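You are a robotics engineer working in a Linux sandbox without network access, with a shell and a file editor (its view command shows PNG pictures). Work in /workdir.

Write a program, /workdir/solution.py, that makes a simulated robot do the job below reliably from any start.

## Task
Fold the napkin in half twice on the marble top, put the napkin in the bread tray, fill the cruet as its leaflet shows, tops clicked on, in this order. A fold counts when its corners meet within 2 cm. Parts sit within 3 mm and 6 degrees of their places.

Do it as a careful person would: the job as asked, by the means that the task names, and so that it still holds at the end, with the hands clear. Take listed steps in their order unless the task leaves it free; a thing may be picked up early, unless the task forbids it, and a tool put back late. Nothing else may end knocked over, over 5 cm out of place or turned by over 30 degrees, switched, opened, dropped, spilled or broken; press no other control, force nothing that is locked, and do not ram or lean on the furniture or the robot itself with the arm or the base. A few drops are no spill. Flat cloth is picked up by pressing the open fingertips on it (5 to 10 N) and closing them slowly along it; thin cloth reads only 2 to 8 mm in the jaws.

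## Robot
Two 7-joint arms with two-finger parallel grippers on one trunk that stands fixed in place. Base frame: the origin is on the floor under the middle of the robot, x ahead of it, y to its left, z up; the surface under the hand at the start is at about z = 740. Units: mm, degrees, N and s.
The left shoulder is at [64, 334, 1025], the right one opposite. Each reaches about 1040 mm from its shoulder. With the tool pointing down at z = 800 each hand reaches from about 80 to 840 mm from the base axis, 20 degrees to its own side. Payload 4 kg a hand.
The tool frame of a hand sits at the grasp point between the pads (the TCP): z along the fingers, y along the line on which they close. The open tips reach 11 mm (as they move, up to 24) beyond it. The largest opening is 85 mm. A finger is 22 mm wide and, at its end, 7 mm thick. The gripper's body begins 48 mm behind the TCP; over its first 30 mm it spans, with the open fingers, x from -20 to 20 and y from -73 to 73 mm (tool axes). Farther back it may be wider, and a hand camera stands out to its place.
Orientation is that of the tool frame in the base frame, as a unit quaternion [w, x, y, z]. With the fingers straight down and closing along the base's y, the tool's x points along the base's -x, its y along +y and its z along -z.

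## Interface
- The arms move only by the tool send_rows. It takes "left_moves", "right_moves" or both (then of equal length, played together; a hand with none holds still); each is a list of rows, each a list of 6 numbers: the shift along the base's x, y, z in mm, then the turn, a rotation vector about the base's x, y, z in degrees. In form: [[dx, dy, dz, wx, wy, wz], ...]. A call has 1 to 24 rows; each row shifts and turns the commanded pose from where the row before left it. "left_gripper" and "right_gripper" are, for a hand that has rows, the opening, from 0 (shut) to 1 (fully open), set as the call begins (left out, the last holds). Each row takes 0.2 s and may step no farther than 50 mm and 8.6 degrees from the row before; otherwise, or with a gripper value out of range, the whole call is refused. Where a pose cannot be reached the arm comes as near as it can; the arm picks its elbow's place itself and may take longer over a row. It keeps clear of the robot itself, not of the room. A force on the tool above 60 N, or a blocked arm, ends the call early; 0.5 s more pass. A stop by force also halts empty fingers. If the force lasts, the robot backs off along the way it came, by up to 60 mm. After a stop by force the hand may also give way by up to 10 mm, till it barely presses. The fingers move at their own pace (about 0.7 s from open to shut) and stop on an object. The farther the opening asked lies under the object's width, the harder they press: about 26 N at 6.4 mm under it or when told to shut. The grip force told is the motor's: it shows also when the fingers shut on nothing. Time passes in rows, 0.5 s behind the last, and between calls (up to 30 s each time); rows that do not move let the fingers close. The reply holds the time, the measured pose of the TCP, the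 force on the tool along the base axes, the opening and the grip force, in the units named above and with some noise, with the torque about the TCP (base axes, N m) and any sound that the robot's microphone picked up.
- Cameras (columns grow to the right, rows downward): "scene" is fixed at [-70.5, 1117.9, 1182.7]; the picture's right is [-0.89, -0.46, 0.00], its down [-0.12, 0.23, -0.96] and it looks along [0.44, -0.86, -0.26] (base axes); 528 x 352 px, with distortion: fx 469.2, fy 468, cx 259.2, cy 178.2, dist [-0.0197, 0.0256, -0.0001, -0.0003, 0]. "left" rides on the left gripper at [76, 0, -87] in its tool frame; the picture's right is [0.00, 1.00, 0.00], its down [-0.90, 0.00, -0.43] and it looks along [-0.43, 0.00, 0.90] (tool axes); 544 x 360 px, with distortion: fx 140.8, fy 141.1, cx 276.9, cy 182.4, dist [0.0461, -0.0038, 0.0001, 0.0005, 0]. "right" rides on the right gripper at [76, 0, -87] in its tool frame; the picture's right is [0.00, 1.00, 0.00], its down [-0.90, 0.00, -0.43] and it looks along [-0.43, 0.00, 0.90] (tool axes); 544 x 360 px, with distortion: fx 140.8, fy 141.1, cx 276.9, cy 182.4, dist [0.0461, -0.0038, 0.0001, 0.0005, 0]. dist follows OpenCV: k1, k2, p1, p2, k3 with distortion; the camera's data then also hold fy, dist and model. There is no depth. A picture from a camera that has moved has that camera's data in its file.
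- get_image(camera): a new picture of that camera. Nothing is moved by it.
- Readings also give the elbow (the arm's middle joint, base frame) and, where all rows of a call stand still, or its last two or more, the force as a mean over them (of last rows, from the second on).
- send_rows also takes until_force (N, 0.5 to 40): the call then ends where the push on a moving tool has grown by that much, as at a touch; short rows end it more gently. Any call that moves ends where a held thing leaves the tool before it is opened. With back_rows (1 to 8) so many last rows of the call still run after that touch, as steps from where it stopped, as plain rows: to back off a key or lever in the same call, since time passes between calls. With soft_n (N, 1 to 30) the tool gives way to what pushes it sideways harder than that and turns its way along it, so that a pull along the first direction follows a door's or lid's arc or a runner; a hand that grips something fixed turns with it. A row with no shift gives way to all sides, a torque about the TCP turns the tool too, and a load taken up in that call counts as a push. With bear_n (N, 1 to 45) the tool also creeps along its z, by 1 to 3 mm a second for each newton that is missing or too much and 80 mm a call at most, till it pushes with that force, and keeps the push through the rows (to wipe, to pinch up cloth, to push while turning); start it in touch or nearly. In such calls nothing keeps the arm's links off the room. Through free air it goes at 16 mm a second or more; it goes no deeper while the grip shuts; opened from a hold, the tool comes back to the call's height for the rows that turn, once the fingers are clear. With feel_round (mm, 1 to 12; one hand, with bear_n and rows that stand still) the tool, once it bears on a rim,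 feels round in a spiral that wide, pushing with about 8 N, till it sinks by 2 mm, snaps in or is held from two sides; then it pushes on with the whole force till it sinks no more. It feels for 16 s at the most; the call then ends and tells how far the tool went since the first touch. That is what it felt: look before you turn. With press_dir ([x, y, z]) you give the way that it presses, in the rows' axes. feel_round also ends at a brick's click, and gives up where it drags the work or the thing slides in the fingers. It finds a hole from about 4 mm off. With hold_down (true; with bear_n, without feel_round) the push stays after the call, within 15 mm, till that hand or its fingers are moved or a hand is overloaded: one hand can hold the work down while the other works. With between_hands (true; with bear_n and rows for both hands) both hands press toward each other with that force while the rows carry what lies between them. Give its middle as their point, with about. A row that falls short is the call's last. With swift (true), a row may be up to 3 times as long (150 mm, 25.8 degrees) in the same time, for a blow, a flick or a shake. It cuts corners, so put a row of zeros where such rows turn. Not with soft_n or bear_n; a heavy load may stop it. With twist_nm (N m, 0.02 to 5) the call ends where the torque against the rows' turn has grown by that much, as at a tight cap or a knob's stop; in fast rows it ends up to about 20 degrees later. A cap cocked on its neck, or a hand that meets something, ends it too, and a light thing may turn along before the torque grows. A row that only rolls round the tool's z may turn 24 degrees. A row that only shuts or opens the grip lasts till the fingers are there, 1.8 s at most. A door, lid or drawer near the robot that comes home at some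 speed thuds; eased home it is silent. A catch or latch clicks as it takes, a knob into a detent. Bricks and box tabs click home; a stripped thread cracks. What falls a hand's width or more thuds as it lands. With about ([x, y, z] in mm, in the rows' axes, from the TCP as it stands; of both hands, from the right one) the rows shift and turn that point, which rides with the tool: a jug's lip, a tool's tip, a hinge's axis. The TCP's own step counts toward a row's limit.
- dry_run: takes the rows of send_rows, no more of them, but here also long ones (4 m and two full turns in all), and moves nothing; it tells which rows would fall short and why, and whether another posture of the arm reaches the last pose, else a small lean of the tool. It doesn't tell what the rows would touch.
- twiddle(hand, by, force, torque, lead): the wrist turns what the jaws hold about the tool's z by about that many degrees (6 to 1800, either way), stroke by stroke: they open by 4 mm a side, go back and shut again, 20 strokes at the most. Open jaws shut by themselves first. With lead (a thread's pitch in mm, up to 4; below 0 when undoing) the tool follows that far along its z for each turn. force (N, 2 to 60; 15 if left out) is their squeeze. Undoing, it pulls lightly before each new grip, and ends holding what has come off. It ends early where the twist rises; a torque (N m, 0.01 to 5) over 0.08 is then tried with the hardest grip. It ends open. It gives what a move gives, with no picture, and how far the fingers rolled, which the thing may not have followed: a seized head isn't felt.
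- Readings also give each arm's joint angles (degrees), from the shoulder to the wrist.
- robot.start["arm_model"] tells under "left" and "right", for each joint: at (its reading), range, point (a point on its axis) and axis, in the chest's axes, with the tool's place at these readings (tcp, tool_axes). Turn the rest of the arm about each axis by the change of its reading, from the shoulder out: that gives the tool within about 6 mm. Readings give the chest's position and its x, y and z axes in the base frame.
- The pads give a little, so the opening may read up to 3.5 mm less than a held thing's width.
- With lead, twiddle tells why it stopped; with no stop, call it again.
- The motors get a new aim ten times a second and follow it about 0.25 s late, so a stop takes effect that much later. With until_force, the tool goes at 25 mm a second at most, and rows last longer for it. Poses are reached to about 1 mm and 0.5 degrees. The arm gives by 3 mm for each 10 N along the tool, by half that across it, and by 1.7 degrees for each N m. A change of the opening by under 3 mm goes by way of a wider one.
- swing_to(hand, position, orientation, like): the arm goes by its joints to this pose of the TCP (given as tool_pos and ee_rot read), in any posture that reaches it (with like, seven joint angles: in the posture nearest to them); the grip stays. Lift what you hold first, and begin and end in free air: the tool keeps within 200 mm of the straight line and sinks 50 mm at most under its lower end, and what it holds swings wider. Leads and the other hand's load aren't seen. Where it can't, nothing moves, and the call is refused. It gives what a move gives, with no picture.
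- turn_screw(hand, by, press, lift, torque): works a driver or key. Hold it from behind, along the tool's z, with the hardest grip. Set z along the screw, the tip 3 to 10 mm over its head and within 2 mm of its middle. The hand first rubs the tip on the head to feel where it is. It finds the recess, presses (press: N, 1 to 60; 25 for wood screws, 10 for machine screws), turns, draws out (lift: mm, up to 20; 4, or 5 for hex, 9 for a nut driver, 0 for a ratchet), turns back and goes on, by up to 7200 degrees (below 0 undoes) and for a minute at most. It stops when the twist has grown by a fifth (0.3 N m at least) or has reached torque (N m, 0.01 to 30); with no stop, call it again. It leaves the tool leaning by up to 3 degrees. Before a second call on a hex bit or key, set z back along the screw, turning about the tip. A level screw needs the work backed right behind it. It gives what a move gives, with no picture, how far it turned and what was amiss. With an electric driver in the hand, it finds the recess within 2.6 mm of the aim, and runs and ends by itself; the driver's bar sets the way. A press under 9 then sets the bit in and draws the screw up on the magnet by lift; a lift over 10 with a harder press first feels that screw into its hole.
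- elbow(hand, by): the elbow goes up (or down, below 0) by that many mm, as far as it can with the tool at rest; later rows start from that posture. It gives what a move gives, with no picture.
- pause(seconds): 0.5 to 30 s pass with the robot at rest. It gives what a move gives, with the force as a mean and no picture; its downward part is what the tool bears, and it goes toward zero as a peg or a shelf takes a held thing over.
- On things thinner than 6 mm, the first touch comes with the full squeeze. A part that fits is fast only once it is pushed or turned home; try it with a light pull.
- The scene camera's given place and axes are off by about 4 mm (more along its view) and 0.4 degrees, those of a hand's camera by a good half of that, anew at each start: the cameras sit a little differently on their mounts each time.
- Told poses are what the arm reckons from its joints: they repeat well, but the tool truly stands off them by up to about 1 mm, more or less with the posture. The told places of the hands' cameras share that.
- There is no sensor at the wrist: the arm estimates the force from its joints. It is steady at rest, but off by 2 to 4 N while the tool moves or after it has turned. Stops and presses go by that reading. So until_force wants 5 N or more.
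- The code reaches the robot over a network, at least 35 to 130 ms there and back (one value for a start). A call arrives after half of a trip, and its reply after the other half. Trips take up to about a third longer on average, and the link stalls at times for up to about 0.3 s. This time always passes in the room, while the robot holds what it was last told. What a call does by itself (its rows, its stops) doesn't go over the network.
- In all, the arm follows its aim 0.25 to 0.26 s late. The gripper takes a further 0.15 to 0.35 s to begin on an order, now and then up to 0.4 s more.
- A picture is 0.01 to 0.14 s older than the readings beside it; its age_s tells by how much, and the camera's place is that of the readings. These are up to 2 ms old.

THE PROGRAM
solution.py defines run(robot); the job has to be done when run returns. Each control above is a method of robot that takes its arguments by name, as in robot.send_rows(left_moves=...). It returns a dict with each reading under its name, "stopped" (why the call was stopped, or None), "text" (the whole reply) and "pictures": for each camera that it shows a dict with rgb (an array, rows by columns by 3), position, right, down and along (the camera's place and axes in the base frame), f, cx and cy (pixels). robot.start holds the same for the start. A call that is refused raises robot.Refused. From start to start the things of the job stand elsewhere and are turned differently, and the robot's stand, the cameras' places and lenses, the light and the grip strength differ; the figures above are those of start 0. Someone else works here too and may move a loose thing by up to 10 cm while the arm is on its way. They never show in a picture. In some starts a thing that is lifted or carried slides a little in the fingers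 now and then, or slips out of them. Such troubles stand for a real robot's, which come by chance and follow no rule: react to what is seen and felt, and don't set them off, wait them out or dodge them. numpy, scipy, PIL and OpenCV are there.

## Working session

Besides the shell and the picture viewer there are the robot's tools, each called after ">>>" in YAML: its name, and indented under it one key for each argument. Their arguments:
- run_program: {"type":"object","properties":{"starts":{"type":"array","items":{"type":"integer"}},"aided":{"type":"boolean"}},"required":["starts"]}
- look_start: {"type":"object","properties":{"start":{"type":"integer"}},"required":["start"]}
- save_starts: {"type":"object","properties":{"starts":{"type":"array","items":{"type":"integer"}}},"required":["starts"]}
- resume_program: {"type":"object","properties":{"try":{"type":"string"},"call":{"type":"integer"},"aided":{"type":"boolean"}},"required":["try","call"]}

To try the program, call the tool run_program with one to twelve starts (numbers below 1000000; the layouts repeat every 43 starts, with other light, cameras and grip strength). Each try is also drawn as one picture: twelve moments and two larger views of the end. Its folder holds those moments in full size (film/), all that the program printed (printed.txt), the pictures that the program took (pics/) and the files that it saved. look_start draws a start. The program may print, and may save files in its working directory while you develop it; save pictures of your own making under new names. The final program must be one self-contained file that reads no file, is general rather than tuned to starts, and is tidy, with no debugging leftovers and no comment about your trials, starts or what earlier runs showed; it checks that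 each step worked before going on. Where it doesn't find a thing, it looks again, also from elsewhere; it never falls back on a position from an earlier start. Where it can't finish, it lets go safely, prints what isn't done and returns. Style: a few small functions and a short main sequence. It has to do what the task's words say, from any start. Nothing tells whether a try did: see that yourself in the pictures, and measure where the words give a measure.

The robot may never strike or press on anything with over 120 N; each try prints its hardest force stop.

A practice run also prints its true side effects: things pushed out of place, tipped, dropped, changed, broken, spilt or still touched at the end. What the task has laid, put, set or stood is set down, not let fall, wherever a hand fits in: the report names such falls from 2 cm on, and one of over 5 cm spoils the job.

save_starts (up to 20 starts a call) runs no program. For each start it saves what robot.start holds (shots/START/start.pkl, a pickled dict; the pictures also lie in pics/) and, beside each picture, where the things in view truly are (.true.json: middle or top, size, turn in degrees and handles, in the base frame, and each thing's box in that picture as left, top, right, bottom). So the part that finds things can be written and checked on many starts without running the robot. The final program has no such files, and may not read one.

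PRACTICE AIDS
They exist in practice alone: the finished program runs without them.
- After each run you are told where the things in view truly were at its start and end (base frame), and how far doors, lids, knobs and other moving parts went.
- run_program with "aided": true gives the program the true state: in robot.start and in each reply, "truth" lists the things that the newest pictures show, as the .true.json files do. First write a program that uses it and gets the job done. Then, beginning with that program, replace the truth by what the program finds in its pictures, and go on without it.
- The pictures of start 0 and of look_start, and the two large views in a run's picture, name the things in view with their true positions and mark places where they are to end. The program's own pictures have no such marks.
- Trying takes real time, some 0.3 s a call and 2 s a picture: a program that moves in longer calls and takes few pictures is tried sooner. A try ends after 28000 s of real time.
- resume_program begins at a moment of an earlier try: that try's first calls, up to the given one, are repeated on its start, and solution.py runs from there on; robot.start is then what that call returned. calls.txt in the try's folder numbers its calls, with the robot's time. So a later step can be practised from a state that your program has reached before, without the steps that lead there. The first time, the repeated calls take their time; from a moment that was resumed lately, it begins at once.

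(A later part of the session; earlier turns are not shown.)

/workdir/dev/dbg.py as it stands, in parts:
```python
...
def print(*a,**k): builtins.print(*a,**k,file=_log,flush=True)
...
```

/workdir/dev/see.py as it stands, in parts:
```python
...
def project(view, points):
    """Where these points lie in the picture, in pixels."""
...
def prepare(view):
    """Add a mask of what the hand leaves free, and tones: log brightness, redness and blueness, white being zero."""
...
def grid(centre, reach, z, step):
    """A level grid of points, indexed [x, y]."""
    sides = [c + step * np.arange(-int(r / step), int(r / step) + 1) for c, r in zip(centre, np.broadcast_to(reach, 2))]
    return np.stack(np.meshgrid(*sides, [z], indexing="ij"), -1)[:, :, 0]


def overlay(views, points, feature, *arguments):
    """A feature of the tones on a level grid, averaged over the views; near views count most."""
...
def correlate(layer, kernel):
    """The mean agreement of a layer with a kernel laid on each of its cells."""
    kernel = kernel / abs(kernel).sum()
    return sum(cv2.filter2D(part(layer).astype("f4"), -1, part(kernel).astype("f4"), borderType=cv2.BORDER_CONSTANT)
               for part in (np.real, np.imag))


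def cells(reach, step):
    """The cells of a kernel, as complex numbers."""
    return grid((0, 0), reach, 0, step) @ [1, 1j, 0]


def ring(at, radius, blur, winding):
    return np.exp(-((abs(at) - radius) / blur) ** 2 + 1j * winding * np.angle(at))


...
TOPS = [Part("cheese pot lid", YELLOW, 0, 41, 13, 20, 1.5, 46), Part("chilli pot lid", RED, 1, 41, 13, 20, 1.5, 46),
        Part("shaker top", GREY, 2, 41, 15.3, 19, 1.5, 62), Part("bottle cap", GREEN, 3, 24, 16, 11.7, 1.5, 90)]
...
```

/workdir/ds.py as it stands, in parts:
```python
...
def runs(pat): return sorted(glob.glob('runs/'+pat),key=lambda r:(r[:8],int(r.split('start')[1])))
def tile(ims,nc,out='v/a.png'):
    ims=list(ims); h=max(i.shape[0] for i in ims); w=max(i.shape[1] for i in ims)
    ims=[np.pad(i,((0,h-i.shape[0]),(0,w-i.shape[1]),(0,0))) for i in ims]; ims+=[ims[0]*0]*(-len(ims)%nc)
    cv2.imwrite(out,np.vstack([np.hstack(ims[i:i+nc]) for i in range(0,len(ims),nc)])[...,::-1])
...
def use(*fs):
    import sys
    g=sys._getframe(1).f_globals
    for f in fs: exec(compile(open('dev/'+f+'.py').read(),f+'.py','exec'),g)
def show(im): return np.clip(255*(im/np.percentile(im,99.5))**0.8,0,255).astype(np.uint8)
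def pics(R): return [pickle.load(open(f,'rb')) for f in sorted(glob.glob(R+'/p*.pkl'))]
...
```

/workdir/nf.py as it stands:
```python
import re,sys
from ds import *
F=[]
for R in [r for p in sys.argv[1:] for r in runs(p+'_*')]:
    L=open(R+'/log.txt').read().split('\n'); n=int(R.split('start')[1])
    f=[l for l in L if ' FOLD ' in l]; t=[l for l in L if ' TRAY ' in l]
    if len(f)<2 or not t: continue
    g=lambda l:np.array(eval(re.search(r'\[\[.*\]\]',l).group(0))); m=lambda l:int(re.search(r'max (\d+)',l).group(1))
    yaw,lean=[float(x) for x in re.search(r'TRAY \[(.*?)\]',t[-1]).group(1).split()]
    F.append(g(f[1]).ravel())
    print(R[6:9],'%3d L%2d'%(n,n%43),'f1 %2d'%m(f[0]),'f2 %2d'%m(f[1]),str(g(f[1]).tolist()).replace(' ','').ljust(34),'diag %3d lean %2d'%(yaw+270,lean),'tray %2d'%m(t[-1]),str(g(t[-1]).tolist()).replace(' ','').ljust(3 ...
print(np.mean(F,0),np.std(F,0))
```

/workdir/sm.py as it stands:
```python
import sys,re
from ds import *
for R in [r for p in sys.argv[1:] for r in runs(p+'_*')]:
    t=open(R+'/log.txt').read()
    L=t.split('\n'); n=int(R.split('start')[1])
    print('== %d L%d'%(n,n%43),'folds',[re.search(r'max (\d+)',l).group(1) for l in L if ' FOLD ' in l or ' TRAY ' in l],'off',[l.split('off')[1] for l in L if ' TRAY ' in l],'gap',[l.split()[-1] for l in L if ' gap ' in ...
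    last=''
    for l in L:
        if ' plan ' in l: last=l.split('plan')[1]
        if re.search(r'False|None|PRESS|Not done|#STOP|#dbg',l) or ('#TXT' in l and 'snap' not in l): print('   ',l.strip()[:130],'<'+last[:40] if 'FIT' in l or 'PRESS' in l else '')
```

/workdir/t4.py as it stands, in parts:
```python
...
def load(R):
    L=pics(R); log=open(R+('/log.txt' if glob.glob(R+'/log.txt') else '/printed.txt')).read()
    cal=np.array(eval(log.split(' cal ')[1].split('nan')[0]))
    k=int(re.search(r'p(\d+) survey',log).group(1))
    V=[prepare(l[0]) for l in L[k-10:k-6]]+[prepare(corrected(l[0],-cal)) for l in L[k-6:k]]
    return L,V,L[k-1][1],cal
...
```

>>> run_program:
  starts: [20,22,24,28,29,30,31,32]
  aided: true

```text
start 20: the program ran to its end; ended at 735 s after 455 calls; force stops 0; side effects: none; picture: runs/041_start20/film.png
truly, at the start (base frame, mm): napkin middle [635.0, 28.0, 741.0], its own corners [[495.0, 179.0, 741.0], [477.0, -103.0, 741.0], [774.0, -130.0, 741.0], [792.0, 167.0, 741.0]], 100% lying open; marble top top [743.0, -15.0, 740.0], turned -90.0 degrees; tray top [532.0, 331.0, 745.0], turned -89.0 degrees; cruet stand middle [746.0, -369.0, 751.0], turned -39.0 degrees; oil bottle middle [516.0, -263.0, 791.0], turned 169.0 degrees; salt shaker middle [587.0, -187.0, 775.0], turned 48.0 degrees; chilli pot middle [435.0, -377.0, 767.0], turned 97.0 degrees; cheese pot middle [602.0, -431.0, 767.0], turned -87.0 degrees; bottle cap middle [800.0, -150.0, 748.0], turned 3.0 degrees; shaker top middle [512.0, -439.0, 749.0], turned 43.0 degrees; chilli pot lid middle [591.0, -330.0, 747.0], turned -104.0 degrees; cheese pot lid middle [512.0, -370.0, 747.0], turned 178.0 degrees; bread tray middle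 [532.0, 331.0, 757.0], turned -89.0 degrees
truly, at the end (base frame, mm): napkin middle [549.0, 347.0, 748.0], its own corners [[626.0, 284.0, 751.0], [626.0, 285.0, 746.0], [627.0, 286.0, 746.0], [623.0, 288.0, 752.0]], 25% lying open; marble top top [743.0, -15.0, 740.0], turned -90.0 degrees; tray top [532.0, 331.0, 745.0], turned -89.0 degrees; cruet stand middle [749.0, -368.0, 751.0], turned -38.0 degrees; oil bottle middle [743.0, -322.0, 797.0], turned 158.0 degrees; salt shaker middle [797.0, -362.0, 781.0], turned 42.0 degrees; chilli pot middle [702.0, -374.0, 773.0], turned 54.0 degrees; cheese pot middle [756.0, -413.0, 773.0], turned -57.0 degrees; bottle cap middle [800.0, -150.0, 748.0], turned 3.0 degrees; shaker top middle [511.0, -456.0, 749.0], turned 43.0 degrees; chilli pot lid middle [702.0, -374.0, 799.0], turned -128.0 degrees; cheese pot lid middle [756.0, -413.0, 799.0], turned -129.0 degrees; bread tray middle [532.0, 331.0, 757.0], turned -89.0 degrees; label middle [688.0, 548.0, 816.0], turned -90.0 degrees; label feeder middle [741.0, 548.0, 777.0], turned -90.0 degrees
truly, parts that move: mailer right inner wall turns from 90 (shut) to 0 (open) degrees: 0 at the start, 0 to 0 on the way, 0 at the end; mailer right wall top turns from 90 (shut) to 0 (open) degrees: 0 at the start, 0 to 0 on the way, 0 at the end

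start 22: the program ran to its end; ended at 553 s after 327 calls; force stops 0; side effects: none; picture: runs/041_start22/film.png
truly, at the start (base frame, mm): napkin middle [648.0, 29.0, 741.0], its own corners [[491.0, 161.0, 741.0], [508.0, -121.0, 741.0], [805.0, -111.0, 741.0], [787.0, 186.0, 741.0]], 100% lying open; marble top top [743.0, -15.0, 740.0], turned -90.0 degrees; tray top [535.0, 332.0, 745.0], turned -87.0 degrees; cruet stand middle [740.0, -283.0, 751.0], turned -89.0 degrees; oil bottle middle [524.0, -360.0, 791.0], turned 127.0 degrees; salt shaker middle [458.0, -105.0, 775.0], turned 30.0 degrees; chilli pot middle [705.0, -402.0, 767.0], turned -136.0 degrees; cheese pot middle [611.0, -218.0, 767.0], turned 172.0 degrees; bottle cap middle [503.0, -245.0, 748.0], turned 173.0 degrees; shaker top middle [618.0, -327.0, 749.0], turned -63.0 degrees; chilli pot lid middle [636.0, -427.0, 747.0], turned 96.0 degrees; cheese pot lid middle [699.0, -162.0, 747.0], turned 86.0 degrees; bread tray middle [535.0, 332.0, 757.0], turned -87.0 degrees
truly, at the end (base frame, mm): napkin middle [539.0, 343.0, 749.0], its own corners [[607.0, 269.0, 748.0], [608.0, 274.0, 746.0], [609.0, 276.0, 746.0], [602.0, 271.0, 751.0]], 25% lying open; marble top top [743.0, -15.0, 740.0], turned -90.0 degrees; tray top [535.0, 332.0, 745.0], turned -87.0 degrees; cruet stand middle [740.0, -283.0, 751.0], turned -90.0 degrees; oil bottle middle [773.0, -250.0, 797.0], turned -35.0 degrees; salt shaker middle [773.0, -316.0, 781.0], turned -127.0 degrees; chilli pot middle [707.0, -250.0, 773.0], turned -122.0 degrees; cheese pot middle [706.0, -315.0, 773.0], turned -154.0 degrees; bottle cap middle [773.0, -250.0, 845.0], turned 7.0 degrees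; shaker top middle [773.0, -316.0, 817.0], turned 128.0 degrees; chilli pot lid middle [707.0, -250.0, 799.0], turned 105.0 degrees; cheese pot lid middle [706.0, -315.0, 799.0], turned 82.0 degrees; bread tray middle [535.0, 332.0, 757.0], turned -87.0 degrees; label middle [688.0, 548.0, 816.0], turned -90.0 degrees; mailer right inner wall middle [555.0, 624.0, 741.0], turned to 0.0 degrees (shut 90.0, open 0.0); label feeder middle [741.0, 548.0, 777.0], turned -90.0 degrees
truly, parts that move: mailer right inner wall turns from 90 (shut) to 0 (open) degrees: 0 at the start, 0 to 0 on the way, 0 at the end; mailer right wall top turns from 90 (shut) to 0 (open) degrees: 0 at the start, 0 to 0 on the way, 0 at the end

start 24: the program ran to its end; ended at 538 s after 321 calls; force stops 0; side effects: none; picture: runs/041_start24/film.png
truly, at the start (base frame, mm): napkin middle [542.0, 45.0, 741.0], its own corners [[382.0, 174.0, 741.0], [405.0, -107.0, 741.0], [702.0, -92.0, 741.0], [678.0, 205.0, 741.0]], 100% lying open; marble top top [593.0, -15.0, 740.0], turned -90.0 degrees; tray top [487.0, 304.0, 745.0], turned -71.0 degrees; cruet stand middle [636.0, -335.0, 751.0], turned -177.0 degrees; oil bottle middle [521.0, -234.0, 791.0], turned -78.0 degrees; salt shaker middle [453.0, -376.0, 775.0], turned -96.0 degrees; chilli pot middle [318.0, -382.0, 767.0], turned -8.0 degrees; cheese pot middle [347.0, -138.0, 767.0], turned -99.0 degrees; bottle cap middle [449.0, -240.0, 748.0], turned 160.0 degrees; shaker top middle [572.0, -165.0, 749.0], turned 17.0 degrees; chilli pot lid middle [472.0, -300.0, 747.0], turned 0.0 degrees; cheese pot lid middle [335.0, -227.0, 747.0], turned 25.0 degrees; bread tray middle [487.0,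 304.0, 757.0], turned -71.0 degrees; cruet leaflet middle [820.0, -116.0, 873.0], turned -89.0 degrees; label middle [538.0, 548.0, 816.0], turned -90.0 degrees
truly, at the end (base frame, mm): napkin middle [475.0, 329.0, 748.0], its own corners [[550.0, 264.0, 747.0], [549.0, 261.0, 747.0], [549.0, 261.0, 746.0], [551.0, 268.0, 749.0]], 25% lying open; marble top top [593.0, -15.0, 740.0], turned -90.0 degrees; tray top [476.0, 336.0, 745.0], turned -72.0 degrees; cruet stand middle [636.0, -335.0, 751.0], turned -177.0 degrees; oil bottle middle [671.0, -366.0, 797.0], turned -63.0 degrees; salt shaker middle [606.0, -369.0, 781.0], turned -67.0 degrees; chilli pot middle [669.0, -299.0, 773.0], turned 7.0 degrees; cheese pot middle [602.0, -302.0, 773.0], turned -96.0 degrees; bottle cap middle [671.0, -366.0, 845.0], turned 167.0 degrees; shaker top middle [606.0, -369.0, 817.0], turned 36.0 degrees; chilli pot lid middle [669.0, -299.0, 799.0], turned -14.0 degrees; cheese pot lid middle [602.0, -302.0, 799.0], turned 38.0 degrees; bread tray middle [476.0, 336.0, 757.0], turned -72.0 degrees; label middle [538.0, 548.0, 816.0], turned -90.0 degrees; label feeder middle [591.0, 548.0, 777.0], turned -90.0 degrees; mailer right wall top middle [406.0, 657.0, 741.0], turned to 0.0 degrees (shut 90.0, open 0.0)
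truly, parts that move: mailer right inner wall turns from 90 (shut) to 0 (open) degrees: 0 at the start, 0 to 0 on the way, 0 at the end; mailer right back ear turns from 90 (shut) to 0 (open) degrees: 0 at the start, 0 to 0 on the way, 0 at the end; mailer right wall top turns from 90 (shut) to 0 (open) degrees: 0 at the start, 0 to 0 on the way, 0 at the end

start 28: the program ran to its end; ended at 545 s after 325 calls; force stops 0; side effects: none; picture: runs/041_start28/film.png
truly, at the start (base frame, mm): napkin middle [589.0, -23.0, 741.0], its own corners [[426.0, 102.0, 741.0], [456.0, -180.0, 741.0], [753.0, -156.0, 741.0], [721.0, 140.0, 741.0]], 100% lying open; marble top top [643.0, -65.0, 740.0], turned -90.0 degrees; tray top [461.0, 255.0, 745.0], turned -81.0 degrees; cruet stand middle [679.0, -398.0, 751.0], turned 1.0 degrees; oil bottle middle [540.0, -244.0, 791.0], turned 91.0 degrees; salt shaker middle [484.0, -443.0, 775.0], turned 156.0 degrees; chilli pot middle [364.0, -474.0, 767.0], turned 27.0 degrees; cheese pot middle [488.0, -365.0, 767.0], turned 6.0 degrees; bottle cap middle [569.0, -332.0, 748.0], turned 37.0 degrees; shaker top middle [412.0, -218.0, 749.0], turned -95.0 degrees; chilli pot lid middle [689.0, -284.0, 747.0], turned -52.0 degrees; cheese pot lid middle [382.0, -389.0, 747.0], turned 179.0 degrees; bread tray middle [461.0, 255.0, 757.0], turned -81.0 degrees
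truly, at the end (base frame, mm): napkin middle [462.0, 265.0, 748.0], its own corners [[537.0, 198.0, 749.0], [534.0, 200.0, 747.0], [534.0, 200.0, 746.0], [539.0, 202.0, 752.0]], 25% lying open; marble top top [643.0, -65.0, 740.0], turned -90.0 degrees; tray top [461.0, 255.0, 745.0], turned -81.0 degrees; cruet stand middle [680.0, -398.0, 751.0], turned 1.0 degrees; oil bottle middle [646.0, -367.0, 797.0], turned 97.0 degrees; salt shaker middle [712.0, -364.0, 781.0], turned -173.0 degrees; chilli pot middle [646.0, -431.0, 773.0], turned -41.0 degrees; cheese pot middle [715.0, -430.0, 773.0], turned -8.0 degrees; bottle cap middle [646.0, -367.0, 845.0], turned 35.0 degrees; shaker top middle [712.0, -364.0, 817.0], turned -76.0 degrees; chilli pot lid middle [646.0, -431.0, 799.0], turned 158.0 degrees; cheese pot lid middle [715.0, -430.0, 799.0], turned -165.0 degrees; bread tray middle [461.0, 255.0, 757.0], turned -81.0 degrees; label feeder middle [641.0, 498.0, 777.0], turned -90.0 degrees; mailer right outer wall middle [455.0, 641.0, 741.0], turned to -0.0 degrees (shut 90.0, open 0.0); mailer right front ear middle [367.0, 649.0, 741.0], turned to -0.0 degrees (shut 90.0, open 0.0)
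truly, parts that move: mailer right inner wall turns from 90 (shut) to 0 (open) degrees: 0 at the start, 0 to 0 on the way, 0 at the end; mailer right wall top turns from 90 (shut) to 0 (open) degrees: 0 at the start, 0 to 0 on the way, 0 at the end; mailer right outer wall turns from 90 (shut) to 0 (open) degrees: -0 at the start, -0 to -0 on the way, -0 at the end; mailer right front ear turns from 90 (shut) to 0 (open) degrees: -0 at the start, -0 to -0 on the way, -0 at the end

start 29: the program ran to its end; ended at 528 s after 302 calls; force stops 0; side effects: none; picture: runs/041_start29/film.png
truly, at the start (base frame, mm): napkin middle [589.0, 29.0, 741.0], its own corners [[449.0, 180.0, 741.0], [431.0, -103.0, 741.0], [728.0, -130.0, 741.0], [746.0, 167.0, 741.0]], 99% lying open; marble top top [643.0, -15.0, 740.0], turned -90.0 degrees; tray top [617.0, 302.0, 745.0], turned -88.0 degrees; cruet stand middle [630.0, -300.0, 751.0], turned -90.0 degrees; oil bottle middle [374.0, -150.0, 791.0], turned 152.0 degrees; salt shaker middle [369.0, -270.0, 775.0], turned -125.0 degrees; chilli pot middle [509.0, -171.0, 767.0], turned -2.0 degrees; cheese pot middle [499.0, -335.0, 767.0], turned 124.0 degrees; bottle cap middle [409.0, -426.0, 748.0], turned -77.0 degrees; shaker top middle [617.0, -181.0, 749.0], turned 143.0 degrees; chilli pot lid middle [351.0, -349.0, 747.0], turned 91.0 degrees; cheese pot lid middle [553.0, -416.0, 747.0], turned 37.0 degrees
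truly, at the end (base frame, mm): napkin middle [625.0, 316.0, 748.0], its own corners [[568.0, 234.0, 748.0], [569.0, 234.0, 746.0], [570.0, 234.0, 746.0], [572.0, 236.0, 749.0]], 25% lying open; marble top top [643.0, -15.0, 740.0], turned -90.0 degrees; tray top [617.0, 317.0, 745.0], turned -88.0 degrees; cruet stand middle [631.0, -300.0, 751.0], turned -90.0 degrees; oil bottle middle [664.0, -267.0, 797.0], turned 163.0 degrees; salt shaker middle [664.0, -332.0, 781.0], turned -151.0 degrees; chilli pot middle [596.0, -266.0, 773.0], turned 34.0 degrees; cheese pot middle [597.0, -332.0, 773.0], turned 124.0 degrees; bottle cap middle [664.0, -267.0, 845.0], turned -120.0 degrees; shaker top middle [664.0, -332.0, 817.0], turned 124.0 degrees; chilli pot lid middle [596.0, -266.0, 799.0], turned 101.0 degrees; cheese pot lid middle [597.0, -332.0, 799.0], turned 47.0 degrees; bread tray middle [617.0, 317.0, 757.0], turned -88.0 degrees; label middle [588.0, 548.0, 816.0], turned -90.0 degrees; label feeder middle [641.0, 548.0, 777.0], turned -90.0 degrees; mailer right inner wall middle [455.0, 624.0, 741.0], turned to 0.0 degrees (shut 90.0, open 0.0)
truly, parts that move: mailer right inner wall turns from 90 (shut) to 0 (open) degrees: 0 at the start, 0 to 0 on the way, 0 at the end

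start 30: the program ran to its end; ended at 522 s after 319 calls; force stops 0; side effects: none; picture: runs/041_start30/film.png
truly, at the start (base frame, mm): napkin middle [585.0, 26.0, 741.0], its own corners [[435.0, 168.0, 741.0], [437.0, -115.0, 741.0], [734.0, -122.0, 741.0], [732.0, 175.0, 741.0]], 100% lying open; marble top top [643.0, -15.0, 740.0], turned -90.0 degrees; tray top [587.0, 350.0, 745.0], turned -97.0 degrees; cruet stand middle [650.0, -370.0, 751.0], turned 3.0 degrees; oil bottle middle [502.0, -174.0, 791.0], turned 78.0 degrees; salt shaker middle [430.0, -393.0, 775.0], turned 175.0 degrees; chilli pot middle [425.0, -213.0, 767.0], turned -158.0 degrees; cheese pot middle [448.0, -325.0, 767.0], turned -53.0 degrees; bottle cap middle [657.0, -202.0, 748.0], turned 60.0 degrees; shaker top middle [365.0, -308.0, 749.0], turned 73.0 degrees; chilli pot lid middle [385.0, -145.0, 747.0], turned -16.0 degrees; cheese pot lid middle [501.0, -402.0, 747.0], turned 133.0 degrees; bread tray middle [587.0, 350.0, 757.0], turned -97.0 degrees
truly, at the end (base frame, mm): napkin middle [588.0, 354.0, 748.0], its own corners [[633.0, 264.0, 748.0], [631.0, 267.0, 746.0], [633.0, 267.0, 746.0], [636.0, 266.0, 750.0]], 26% lying open; marble top top [643.0, -15.0, 740.0], turned -90.0 degrees; tray top [587.0, 350.0, 745.0], turned -97.0 degrees; cruet stand middle [652.0, -371.0, 751.0], turned 3.0 degrees; oil bottle middle [617.0, -341.0, 797.0], turned 94.0 degrees; salt shaker middle [684.0, -337.0, 781.0], turned -141.0 degrees; chilli pot middle [622.0, -405.0, 773.0], turned -152.0 degrees; cheese pot middle [687.0, -403.0, 773.0], turned -47.0 degrees; bottle cap middle [617.0, -341.0, 845.0], turned 62.0 degrees; shaker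 top middle [684.0, -337.0, 817.0], turned 87.0 degrees; chilli pot lid middle [622.0, -405.0, 799.0], turned 0.0 degrees; cheese pot lid middle [687.0, -403.0, 799.0], turned 126.0 degrees; bread tray middle [587.0, 350.0, 757.0], turned -97.0 degrees; label middle [588.0, 548.0, 816.0], turned -90.0 degrees; label feeder middle [641.0, 548.0, 777.0], turned -90.0 degrees; cruet leaflet middle [839.0, -179.0, 873.0], turned -89.0 degrees
truly, parts that move: mailer right inner wall turns from 90 (shut) to 0 (open) degrees: 0 at the start, 0 to 0 on the way, 0 at the end; mailer right outer wall turns from 90 (shut) to 0 (open) degrees: -0 at the start, -0 to -0 on the way, -0 at the end; mailer back wall turns from 90 (shut) to 0 (open) degrees: -0 at the start, -0 to -0 on the way, -0 at the end

start 31: the program ran to its end; ended at 552 s after 341 calls; force stops 0; side effects: none; picture: runs/041_start31/film.png
truly, at the start (base frame, mm): napkin middle [628.0, -1.0, 741.0], its own corners [[467.0, 127.0, 741.0], [492.0, -155.0, 741.0], [789.0, -137.0, 741.0], [763.0, 159.0, 741.0]], 100% lying open; marble top top [693.0, -65.0, 740.0], turned -90.0 degrees; tray top [483.0, 259.0, 745.0], turned -94.0 degrees; cruet stand middle [692.0, -268.0, 751.0], turned -93.0 degrees; oil bottle middle [560.0, -241.0, 791.0], turned -175.0 degrees; salt shaker middle [576.0, -471.0, 775.0], turned 161.0 degrees; chilli pot middle [745.0, -421.0, 767.0], turned 70.0 degrees; cheese pot middle [558.0, -379.0, 767.0], turned -79.0 degrees; bottle cap middle [466.0, -473.0, 748.0], turned 65.0 degrees; shaker top middle [478.0, -257.0, 749.0], turned 119.0 degrees; chilli pot lid middle [430.0, -380.0, 747.0], turned 87.0 degrees; cheese pot lid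 middle [439.0, -178.0, 747.0], turned 42.0 degrees; bread tray middle [483.0, 259.0, 757.0], turned -94.0 degrees
truly, at the end (base frame, mm): napkin middle [494.0, 297.0, 748.0], its own corners [[559.0, 221.0, 748.0], [558.0, 223.0, 746.0], [559.0, 226.0, 746.0], [559.0, 224.0, 749.0]], 25% lying open; marble top top [693.0, -65.0, 740.0], turned -90.0 degrees; tray top [485.0, 282.0, 745.0], turned -94.0 degrees; cruet stand middle [692.0, -267.0, 751.0], turned -94.0 degrees; oil bottle middle [727.0, -236.0, 797.0], turned -157.0 degrees; salt shaker middle [722.0, -301.0, 781.0], turned 127.0 degrees; chilli pot middle [661.0, -233.0, 773.0], turned 2.0 degrees; cheese pot middle [657.0, -297.0, 773.0], turned -95.0 degrees; bottle cap middle [727.0, -236.0, 845.0], turned 116.0 degrees; shaker top middle [722.0, -301.0, 817.0], turned 130.0 degrees; chilli pot lid middle [661.0, -233.0, 799.0], turned 99.0 degrees; cheese pot lid middle [657.0, -297.0, 799.0], turned 58.0 degrees; bread tray middle [485.0, 282.0, 757.0], turned -94.0 degrees; label middle [638.0, 498.0, 816.0], turned -90.0 degrees; mailer right inner wall middle [505.0, 574.0, 741.0], turned to 0.0 degrees (shut 90.0, open 0.0); label feeder middle [691.0, 498.0, 777.0], turned -90.0 degrees
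truly, parts that move: mailer right inner wall turns from 90 (shut) to 0 (open) degrees: 0 at the start, 0 to 0 on the way, 0 at the end; mailer right wall top turns from 90 (shut) to 0 (open) degrees: 0 at the start, 0 to 0 on the way, 0 at the end

start 32: the program ran to its end; ended at 498 s after 296 calls; force stops 0; side effects: none; picture: runs/041_start32/film.png
truly, at the start (base frame, mm): napkin middle [534.0, 4.0, 741.0], its own corners [[368.0, 126.0, 741.0], [405.0, -155.0, 741.0], [701.0, -124.0, 741.0], [661.0, 171.0, 741.0]], 100% lying open; marble top top [593.0, -15.0, 740.0], turned -90.0 degrees; tray top [499.0, 291.0, 745.0], turned -95.0 degrees; cruet stand middle [574.0, -373.0, 751.0], turned 108.0 degrees; oil bottle middle [302.0, -117.0, 791.0], turned 70.0 degrees; salt shaker middle [386.0, -202.0, 775.0], turned -71.0 degrees; chilli pot middle [349.0, -279.0, 767.0], turned -133.0 degrees; cheese pot middle [457.0, -203.0, 767.0], turned -128.0 degrees; bottle cap middle [592.0, -251.0, 748.0], turned 78.0 degrees; shaker top middle [297.0, -374.0, 749.0], turned 69.0 degrees; chilli pot lid middle [426.0, -329.0, 747.0], turned -27.0 degrees; cheese pot lid middle [451.0, -401.0, 747.0], turned 82.0 degrees; cruet leaflet middle [807.0, -126.0, 873.0], turned -91.0 degrees; bread tray middle [499.0, 291.0, 757.0], turned -95.0 degrees
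truly, at the end (base frame, mm): napkin middle [494.0, 298.0, 749.0], its own corners [[544.0, 211.0, 750.0], [537.0, 207.0, 747.0], [538.0, 206.0, 746.0], [549.0, 224.0, 753.0]], 26% lying open; marble top top [593.0, -15.0, 740.0], turned -90.0 degrees; tray top [501.0, 303.0, 745.0], turned -94.0 degrees; cruet stand middle [574.0, -372.0, 751.0], turned 108.0 degrees; oil bottle middle [554.0, -413.0, 797.0], turned 103.0 degrees; salt shaker middle [533.0, -350.0, 781.0], turned -77.0 degrees; chilli pot middle [616.0, -392.0, 773.0], turned -89.0 degrees; cheese pot middle [596.0, -332.0, 773.0], turned -126.0 degrees; bottle cap middle [554.0, -413.0, 845.0], turned 105.0 degrees; shaker top middle [533.0, -350.0, 817.0], turned 99.0 degrees; chilli pot lid middle [616.0, -392.0, 799.0], turned -82.0 degrees; cheese pot lid middle [596.0, -332.0, 799.0], turned 63.0 degrees; bread tray middle [501.0, 303.0, 757.0], turned -94.0 degrees; label middle [538.0, 548.0, 816.0], turned -90.0 degrees; label feeder middle [591.0, 548.0, 777.0], turned -90.0 degrees; mailer right inner wall middle [406.0, 624.0, 741.0], turned to 0.0 degrees (shut 90.0, open 0.0)
truly, parts that move: mailer right inner wall turns from 90 (shut) to 0 (open) degrees: 0 at the start, 0 to 0 on the way, 0 at the end; mailer right wall top turns from 90 (shut) to 0 (open) degrees: 0 at the start, 0 to 0 on the way, 0 at the end
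```

```bash
cd /workdir; python3 sm.py 041 | grep -v "tool went" | cut -c1-170 | head -70; python3 nf.py 041
```

```text
== 20 L20 folds ['5', '19', '7'] off [' [17. 16.]'] gap ['47'] pins 3 snaps 2 surveys 10
    520 p67 PRESS False [798.0, 842.0] 29 < shaker top (-15, -98, -52) room 15 11
    546 p69 FIT shaker top False < shaker top (-15, -98, -52) room 15 11
    604 p78 insert False [ 0.6 -0.3  7.3] true [-4.   0.2 27.4] 6 
    620 p78 FIT shaker top False < shaker top (-15, -89, -47) room 8 10
    pin shaker top 0.18 None 
    644 p86 pick None 57.2 true [14.3  2.  49.2] 0 
    648 p86 FIT shaker top False < shaker top (-22, -90, -57) room 15 12
    pin shaker top 0.19 None 
    673 p94 pick None 57.2 true [15.3  2.6 49.7] 0 
    677 p94 FIT shaker top False < shaker top (-22, -90, -57) room 14 12
    pin shaker top 0.20 None 
    702 p102 pick None 57.2 true [14.1  1.4 49.9] 0 
    706 p102 FIT shaker top False < shaker top (-22, -90, -57) room 14 12
    Not done: filling the cruet (the shaker top is not in its place) 
== 22 L22 folds ['5', '16', '9'] off [' [ 4. 11.]'] gap ['61'] pins 3 snaps 4 surveys 4
== 24 L24 folds ['3', '12', '7'] off [' [-1. -7.]'] gap ['-5', '30'] pins 3 snaps 4 surveys 4
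    pin salt shaker 0.08 None 
    296 p46 pick None 56.3 true [ 29.1  76.5 104. ] 0 
    300 p46 FIT salt shaker False < salt shaker (0, -151, -108) room 27 22
    534 p70 PRESS True [836.0, 853.0] 0 < bottle cap (0, -151, -148) room 84 25
== 28 L28 folds ['3', '10', '8'] off [' [ 1. 10.]'] gap ['42'] pins 3 snaps 4 surveys 4
    403 p55 insert False [1.5 2.7 6.8] true [ 0.   0.4 22.1] 4 
    423 p55 FIT chilli pot lid False < chilli pot lid (0, -75, -224) room 21 1
== 29 L29 folds ['5', '9', '4'] off [' [ 8. -1.]'] gap ['21', '36'] pins 3 snaps 4 surveys 3
    524 p63 PRESS True [836.0, 853.0] 0 < bottle cap (0, -89, -128) room 7 21
== 30 L30 folds ['5', '6', '6'] off [' [1. 4.]'] gap ['72'] pins 3 snaps 4 surveys 4
    pin salt shaker 0.04 None 
    275 p44 pick None 56.0 true [ 30.2 -53.1 103. ] 0 
    278 p44 FIT salt shaker False < salt shaker (0, -149, -110) room 25 22
    407 p59 PRESS True [792.0, 806.0] 0 < cheese pot lid (0, -133, -131) room 23 
== 31 L31 folds ['5', '8', '5'] off [' [ 9. 15.]'] gap ['12', '36'] pins 3 snaps 4 surveys 4
    pin chilli pot lid -0.00 None 
    391 p56 pick None 57.2 true [38.  73.2 46.4] 0 
    395 p56 FIT chilli pot lid False < chilli pot lid (0, -152, -140) room 28 
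    547 p71 PRESS True [836.0, 853.0] 0 < bottle cap (0, -193, -141) room 12 17
== 32 L32 folds ['7', '16', '22'] off [' [-7. -5.]'] gap ['25', '37'] pins 3 snaps 4 surveys 3
    495 p60 PRESS True [836.0, 853.0] 0 < bottle cap (0, -130, -104) room 20 20
41_  20 L20 f1  5 f2 19 [[-1,3,1],[2,0,8],[-13,9,12]]      diag 128 lean  0 tray  7 [[-1,-1,0],[-1,-2,5],[-4,2,6]]        [17. 16.]
41_  22 L22 f1  5 f2 16 [[-2,1,1],[-3,-7,2],[-15,-2,6]]    diag 129 lean  0 tray  9 [[-1,-2,0],[-1,-7,2],[-7,-6,5]]       [ 4. 11.]
41_  24 L24 f1  3 f2 12 [[-1,2,1],[-1,5,2],[2,11,5]]       diag 142 lean  0 tray  7 [[0,0,1],[1,3,1],[3,7,3]]             [-1. -7.]
41_  28 L28 f1  3 f2 10 [[-1,2,1],[2,-1,6],[3,5,9]]        diag 136 lean  0 tray  8 [[0,0,1],[3,-2,3],[5,2,6]]            [ 1. 10.]
41_  29 L29 f1  5 f2  9 [[-1,1,1],[0,-1,2],[-8,3,3]]       diag  51 lean  0 tray  4 [[0,-1,0],[0,-2,2],[-2,2,3]]          [ 8. -1.]
41_  30 L30 f1  5 f2  6 [[-2,1,1],[2,-2,3],[1,2,6]]        diag 120 lean  0 tray  6 [[-2,0,0],[1,-3,2],[3,0,4]]           [1. 4.]
41_  31 L31 f1  5 f2  8 [[0,1,1],[1,-1,2],[-7,3,3]]        diag 126 lean  0 tray  5 [[-1,-3,0],[1,-5,2],[0,-2,3]]         [ 9. 15.]
41_  32 L32 f1  7 f2 16 [[-1,0,1],[3,8,5],[4,14,8]]        diag 123 lean  0 tray 22 [[-1,1,1],[5,6,4],[7,20,7]]           [-7. -5.]
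[-1.1  1.4  1.   0.8  0.1  3.8 -4.1  5.6  6.5] [0.6 0.9 0.  1.9 4.3 2.2 7.1 4.9 2.9]
```

```bash
cd /workdir && sed -n '/FIT chilli pot lid/,$p' runs/041_start20/log.txt | cut -c1-170 | head -60
```

```text
463 p64 FIT chilli pot lid True
463 p64 plan shaker top (-15, -98, -52) room 15 11
     pin shaker top 0.49 (array([-1.3,  0.3]), array([-1.3,  1.8]))
     pin shaker top 0.28 (array([0.9, 4.4]), array([-0.4,  6.2]))
479 p66 pick [ 2.9 -0.  24.9] 40.8 true [-2.7 -0.1 26.8] 0
     pin salt shaker 0.55 (array([2.3, 1.1]), array([0.1, 1.8]))
482 p67 sight true [-2.7  0.4 26.3] 0
488 p67 lower True 6 [0.6 0.6 7.6] [-1.3, -0.9, 0.2] true [-2.6 -0.1 25.9] 0
  #TXT 505.0 the right tool went since the first touch: [2.1, -1.5, -5.3]
505 p67 insert True [ 2.9 -1.9  2.4] true [-3.7  0.2 25.1] 27
508 p67 LEFT shaker top [801.0, -367.0, 821.0] [799.0, 842.0] 28
519 p67 lower True 30 [ 6.2 -0.4  8.2] [-2.3, -2.2, 3.4] true [-2.9 -0.9 48.6] 29
520 p67 PRESS False [798.0, 842.0] 29
     pin shaker top 0.38 (array([ 6.1, -4.9]), array([-3.8,  3.9]))
     pin shaker top 0.38 (array([-2.3,  2.9]), array([-6.1,  6.8]))
532 p69 pick [ 2.5  0.  23.2] 40.8 true [-5.9  0.1 26.1] 30
541 p69 lower True 9 [ 0.3 -0.1  8.9] [-0.5, 0.1, 1.3] true [-6.5  0.1 26.5] 27
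546 p69 LEFT shaker top [510.0, -448.0, 749.0] [740.0, 758.0] 0
546 p69 FIT shaker top False
558 p75 survey ['0.5', '0.5'] stand 1.1
558 p75 plan shaker top (-15, -89, -47) room 8 10
     pin shaker top 0.43 (array([-0.6,  0.4]), array([-0.1,  0.4]))
     pin shaker top 0.25 (array([-0.2,  6.1]), array([-0.4,  6.5]))
577 p77 pick [ 2.8 -0.  25.2] 40.8 true [-3.8  0.4 27.8] 0
     pin salt shaker 0.60 (array([-0.3,  0.8]), array([-0.4,  1.5]))
580 p78 sight true [-4.3 -0.4 26.7] 0
587 p78 lower True 6 [-0.2  0.7  8.1] [1.2, 0.0, 0.6] true [-4.6  0.5 27.2] 1
  #TXT 604.4 the right tool went since the first touch: [-0.2, -0.5, -0.7]
604 p78 insert False [ 0.6 -0.3  7.3] true [-4.   0.2 27.4] 6
615 p78 lower True 9 [-0.1  0.5  0.3] [0.4, -0.8, 1.0] true [-4.5  0.4 27.3] 0
620 p78 LEFT shaker top [511.0, -456.0, 749.0] [740.0, 758.0] 0
620 p78 FIT shaker top False
632 p84 survey ['2.1', '0.5'] stand 1.1
632 p84 plan shaker top (-22, -90, -57) room 15 12
     pin shaker top 0.43 (array([-0.3, -1. ]), array([-0.8,  1. ]))
     pin shaker top 0.18 None
644 p86 pick None 57.2 true [14.3  2.  49.2] 0
648 p86 LEFT shaker top [511.0, -456.0, 749.0] [740.0, 758.0] 0
648 p86 FIT shaker top False
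660 p92 survey ['0.7', '0.5'] stand 1.1
660 p92 plan shaker top (-22, -90, -57) room 14 12
     pin shaker top 0.40 (array([0.2, 0.3]), array([-0.3,  0.8]))
     pin shaker top 0.19 None
673 p94 pick None 57.2 true [15.3  2.6 49.7] 0
677 p94 LEFT shaker top [511.0, -456.0, 749.0] [740.0, 758.0] 0
677 p94 FIT shaker top False
690 p100 survey ['0.7', '2.0'] stand 1.1
690 p100 plan shaker top (-22, -90, -57) room 14 12
     pin shaker top 0.42 (array([0.1, 0.7]), array([-0.4,  1.2]))
     pin shaker top 0.20 None
702 p102 pick None 57.2 true [14.1  1.4 49.9] 0
706 p102 LEFT shaker top [511.0, -456.0, 749.0] [740.0, 758.0] 0
706 p102 FIT shaker top False
718 p108 survey ['shaker top', '2.0'] stand 1.1
731 p114 survey ['shaker top', '2.0'] stand 1.1
Not done: filling the cruet (the shaker top is not in its place)
```

```bash
cd /workdir && cat ds.py; python3 - <<'E'
from ds import *
use('see')
L=pics('runs/041_start20'); ims=[]
for k in (65,66,77,86):
    v,T,h,c=L[k-1]; t=np.array(T['shaker top']['centre'],float)
    p=project(v,t).astype(int)
    im=cv2.resize(np.pad(v['rgb'],((80,80),(80,80),(0,0)))[p[1]+40:p[1]+120,p[0]+40:p[0]+120],None,fx=4,fy=4,interpolation=cv2.INTER_CUBIC)
    ims.append(show(im))
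for k in (65,66,77,86):
    v,T,h,c=L[k-1]; t=np.array(T['shaker top']['centre'],float)
    P=grid(t,40,755.3,0.25)
    im=show(cv2.remap(v['rgb'],project(v,P).astype('f4'),None,cv2.INTER_CUBIC))[:320,:320].copy()
    cv2.circle(im,(160,160),76,(255,0,0),1); ims.append(im); print(v['position']-t)
tile(ims,4)
E
```

```text
import pickle,glob,numpy as np,cv2
exec(open('dev/core.py').read())
np.set_printoptions(precision=1,suppress=True,linewidth=200)
def loadrun(R):
    L=[pickle.load(open(f,'rb')) for f in sorted(glob.glob(R+'/p*.pkl'))]
    return [l[0] for l in L],L[-1][1]
def runs(pat): return sorted(glob.glob('runs/'+pat),key=lambda r:(r[:8],int(r.split('start')[1])))
def tile(ims,nc,out='v/a.png'):
    ims=list(ims); h=max(i.shape[0] for i in ims); w=max(i.shape[1] for i in ims)
    ims=[np.pad(i,((0,h-i.shape[0]),(0,w-i.shape[1]),(0,0))) for i in ims]; ims+=[ims[0]*0]*(-len(ims)%nc)
    cv2.imwrite(out,np.vstack([np.hstack(ims[i:i+nc]) for i in range(0,len(ims),nc)])[...,::-1])
NAMES=['cheese pot','chilli pot','salt shaker','oil bottle','cheese pot lid','chilli pot lid','shaker top','bottle cap']
def use(*fs):
    import sys
    g=sys._getframe(1).f_globals
    for f in fs: exec(compile(open('dev/'+f+'.py').read(),f+'.py','exec'),g)
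def show(im): return np.clip(255*(im/np.percentile(im,99.5))**0.8,0,255).astype(np.uint8)
def pics(R): return [pickle.load(open(f,'rb')) for f in sorted(glob.glob(R+'/p*.pkl'))]
def surveys(prepare,corrected,pats=('023_*','024_*')):
    X=np.load('v/cal.npy'); seen=set()
    for pat in pats:
        for R in runs(pat):
            s=R.split('start')[1]
            if s in seen: continue
            seen.add(s); L=pics(R)
            k=[int(l.split()[1][1:]) for l in open(R+('/log.txt' if glob.glob(R+'/log.txt') else '/printed.txt')) if ' survey ' in l][0]
            yield R[5:],[prepare(l[0]) for l in L[k-6:k]],L[k-1][1]
    for i,R in enumerate(runs('021*')):
        if R.split('start')[1] in seen: continue
        V,T=loadrun(R); yield R[5:],[prepare(corrected(v,X[i])) for v in V[3:]],T
[ 19.1 148.5 249.4]
[ 12.6 103.4 105.2]
[ -2.9 104.6 105.6]
[ -1.9 111.5  93.1]
```

View /workdir/v/a.png

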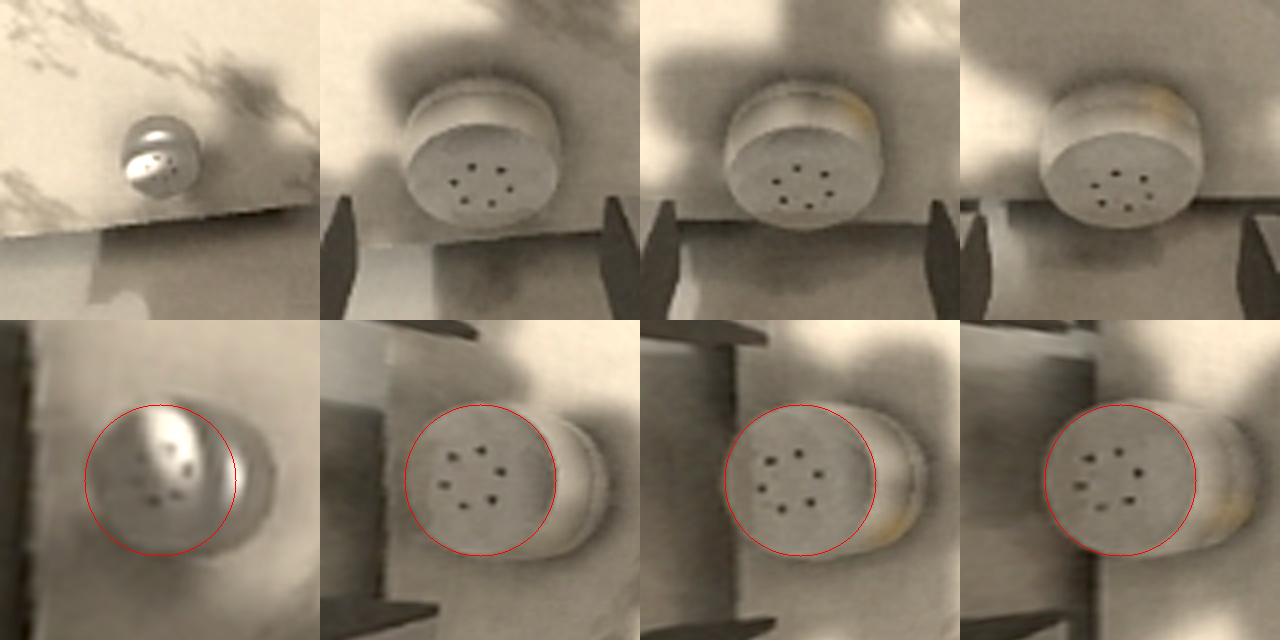

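```bash
cd /workdir && cat > t7.py <<'E'
from ds import *
use('see')
import re
D=[]
for R in runs('02[3-9]_*')+runs('03*')+runs('04*'):
    f=R+'/log.txt'
    if not glob.glob(f): continue
    fs=sorted(glob.glob(R+'/p*.pkl'))
    for p in fs:
        v,T,h,c=pickle.load(open(p,'rb'))
        if h!='right' or 'shaker top' not in T or abs(v['gap']-57)>2: continue
        t=T['shaker top']; c=np.array(t['centre'],float)
        if c[2]>752 or t['tilt']>2: continue
        pos,rot=v['tool']; q=rot.inv().apply(c-pos)
        if abs(q[1])>10 or abs(q[0])>70: continue
        D.append((R[5:]+p[-8:-4],v,np.r_[c[:2],740]))
pickle.dump(D,open('v/steel.pkl','wb')); print(len(D))
E
python3 t7.py
```

```text
70
```

```bash
cd /workdir && cat > t8.py <<'E'
from ds import *
use('see')
D=pickle.load(open('v/steel.pkl','rb')); part=TOPS[2]
def holes(tone,step):
    b=tone[...,0]; k=int(4.5/step)|1
    return np.clip(cv2.morphologyEx(b,cv2.MORPH_BLACKHAT,np.ones((k,k)))/0.3,0,1)
def var(view,foot,step=.4,reach=8):
    points = grid(foot, reach+30, foot[2] + part.height, step)
    at, blur = cells(28, step), 0.8 + step / 2
    kernel = ring(at, part.radius, blur, 2)
    to_camera = view["position"] - foot
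    aside, sunk = complex(*to_camera[:2]), part.height / to_camera[2]
    below = ring(at - aside * sunk, part.width / 2 * (1 - sunk), blur, 2)
    kernel = kernel + below * ((at * aside.conjugate()).real > 0)
    s = correlate(overlay([view], points, edges, step), kernel)
    colour = correlate(overlay([view], points, likeness, part.hue), 1.0 * (abs(at) < 19))
    s*=np.clip(1.5*colour,0,1)
    sh=overlay([view], points, shine, step)
    P=points+[0,0,2.7]
    k=ring(at,7.5,1.0,0).real; 
    h=correlate(overlay([view],P,holes,step),k)
    inner = (slice(int(30 / step), -int(30 / step)),) * 2
    return points[inner],{'old':(s*sh)[inner],'plain':s[inner],'holes':h[inner],'both':(s+h)[inner]}
E={}
for n,v,f in D:
    v=prepare(v); P,S=var(v,f); o=''
    near=v['position'][2]<900
    for k,s in S.items():
        w=np.maximum(s-.93*s.max(),0); e=np.average(P[...,:2],(0,1),w)-f[:2]
        u=v['position'][:2]-f[:2]; u/=np.linalg.norm(u)
        E.setdefault((near,k),[]).append((e@u,e@[-u[1],u[0]],s.max()))
        o+=' %s %4.1f %4.1f %.2f'%(k,*E[near,k][-1])
    if near: print(n,o)
for k,e in sorted(E.items()):
    e=np.array(e); print(k,len(e),'mean',e.mean(0).round(2).tolist(),'sd',e.std(0).round(2).tolist(),'max',np.hypot(e[:,0],e[:,1]).max().round(1),'min',e[:,2].min().round(2))
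E
python3 t8.py
```

```text
024_start38p034  old  1.3 -0.3 0.62 plain  1.3 -0.3 0.62 holes -6.1  1.9 0.37 both  1.5 -0.4 0.91
025_start2p063  old  1.0 -1.0 0.42 plain  1.0 -1.0 0.42 holes  1.8 -0.5 0.21 both  1.3 -0.8 0.62
025_start7p061  old  0.9  0.5 0.54 plain  0.9  0.5 0.54 holes  3.8  0.4 0.21 both  1.0  0.5 0.74
025_start9p055  old -1.1  0.7 0.52 plain -1.1  0.7 0.52 holes -9.1 -3.5 0.33 both -1.0  0.7 0.79
025_start11p056  old  0.2  0.7 0.53 plain  0.2  0.7 0.53 holes  0.6  0.5 0.38 both  0.3  0.6 0.91
025_start15p064  old -0.2 -0.5 0.53 plain -0.2 -0.5 0.53 holes  0.2 -0.4 0.29 both -0.1 -0.4 0.81
025_start21p053  old -0.1  0.6 0.52 plain -0.1  0.6 0.52 holes -8.6 -2.2 0.38 both -0.0  0.7 0.83
034_start8p065  old -0.0 -0.2 0.57 plain -0.0 -0.2 0.57 holes  0.1 -0.4 0.39 both  0.0 -0.3 0.96
034_start9p066  old -2.0  0.5 0.53 plain -2.0  0.5 0.53 holes -10.4 -2.8 0.31 both -2.0  0.4 0.80
034_start10p056  old  1.5  0.7 0.44 plain  1.5  0.7 0.44 holes  1.6  0.6 0.32 both  1.5  0.6 0.76
034_start15p066  old -0.2 -0.4 0.50 plain -0.2 -0.4 0.50 holes -0.2 -0.4 0.30 both -0.2 -0.4 0.80
035_start7p067  old  0.3 -0.5 0.52 plain  0.3 -0.5 0.53 holes  0.4 -0.3 0.23 both  0.3 -0.5 0.75
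035_start7p075  old  0.7  0.1 0.58 plain  0.7  0.1 0.58 holes  0.5  0.4 0.24 both  0.6  0.2 0.82
035_start11p072  old -0.7  0.4 0.54 plain -0.7  0.4 0.54 holes -0.7  0.3 0.36 both -0.7  0.4 0.90
035_start18p076  old -0.1 -0.9 0.46 plain -0.1 -0.9 0.46 holes -0.0 -0.8 0.31 both -0.1 -0.9 0.77
035_start18p085  old  0.3 -1.1 0.46 plain  0.3 -1.1 0.46 holes  0.3 -0.9 0.30 both  0.3 -1.0 0.76
035_start19p066  old -1.5 -0.7 0.52 plain -1.5 -0.7 0.52 holes -1.7  0.1 0.28 both -1.6 -0.6 0.80
035_start26p073  old  0.5  0.0 0.61 plain  0.5  0.0 0.61 holes  0.0  0.2 0.38 both  0.6  0.0 0.99
035_start27p057  old -0.9 -0.7 0.48 plain -0.9 -0.7 0.48 holes -1.0 -1.1 0.29 both -0.9 -1.0 0.76
035_start38p075  old  0.3 -0.3 0.65 plain  0.3 -0.3 0.65 holes -2.4  9.7 0.36 both  0.4 -0.4 0.95
035_start41p083  old -0.3  0.2 0.44 plain -0.3  0.2 0.44 holes -0.3 -1.1 0.20 both -0.2 -0.3 0.62
041_start20p066  old  6.1  1.2 0.28 plain  0.1  0.2 0.49 holes  0.9  0.4 0.39 both  0.4  0.3 0.86
041_start20p077  old  6.6  0.2 0.25 plain -0.4 -0.3 0.58 holes  0.4 -0.3 0.39 both -0.1 -0.3 0.95
041_start20p086  old -0.3  0.2 0.18 plain -0.1  0.2 0.48 holes  0.6  0.2 0.40 both  0.1  0.2 0.86
041_start20p094  old -0.1  0.1 0.19 plain  0.0  0.0 0.49 holes  1.1 -0.0 0.38 both  0.3  0.0 0.84
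041_start20p102  old -0.3 -0.1 0.20 plain -0.2 -0.0 0.47 holes  0.7 -0.0 0.43 both  0.1 -0.0 0.87
041_start22p066  old -0.8  0.1 0.57 plain -0.8  0.1 0.57 holes  6.2 -5.0 0.18 both -0.9  0.1 0.73
041_start24p066  old -0.0  0.3 0.56 plain -0.0  0.3 0.56 holes  0.9  0.6 0.33 both  0.2  0.4 0.87
041_start28p066  old  1.8  1.1 0.56 plain  1.8  1.1 0.56 holes -2.3  8.5 0.20 both  1.8  0.9 0.72
041_start29p059  old -0.6  0.4 0.48 plain -0.6  0.4 0.48 holes -0.6  0.2 0.26 both -0.6  0.4 0.73
041_start30p064  old -0.1 -0.8 0.52 plain -0.1 -0.8 0.52 holes -8.1  2.0 0.31 both -0.1 -0.8 0.70
041_start31p067  old -0.1  0.8 0.57 plain -0.1  0.8 0.57 holes -0.1  0.9 0.34 both -0.1  0.8 0.91
041_start32p056  old -0.4  0.8 0.52 plain -0.4  0.8 0.52 holes -0.2  0.8 0.41 both -0.4  0.8 0.93
(np.False_, 'both') 37 mean [-0.11, 0.31, 0.68] sd [0.94, 0.76, 0.16] max 2.4 min 0.38
(np.False_, 'holes') 37 mean [-1.73, 3.34, 0.22] sd [3.45, 5.8, 0.08] max 11.3 min 0.06
(np.False_, 'old') 37 mean [-0.17, 0.32, 0.51] sd [0.96, 0.82, 0.09] max 2.5 min 0.34
(np.False_, 'plain') 37 mean [-0.17, 0.3, 0.51] sd [0.96, 0.81, 0.09] max 2.5 min 0.34
(np.True_, 'both') 33 mean [0.06, -0.0, 0.82] sd [0.82, 0.57, 0.09] max 2.0 min 0.62
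(np.True_, 'holes') 33 mean [-0.96, 0.25, 0.32] sd [3.55, 2.64, 0.07] max 10.8 min 0.18
(np.True_, 'old') 33 mean [0.35, 0.06, 0.48] sd [1.71, 0.61, 0.12] max 6.6 min 0.18
(np.True_, 'plain') 33 mean [-0.03, 0.01, 0.52] sd [0.78, 0.58, 0.05] max 2.1 min 0.42
```

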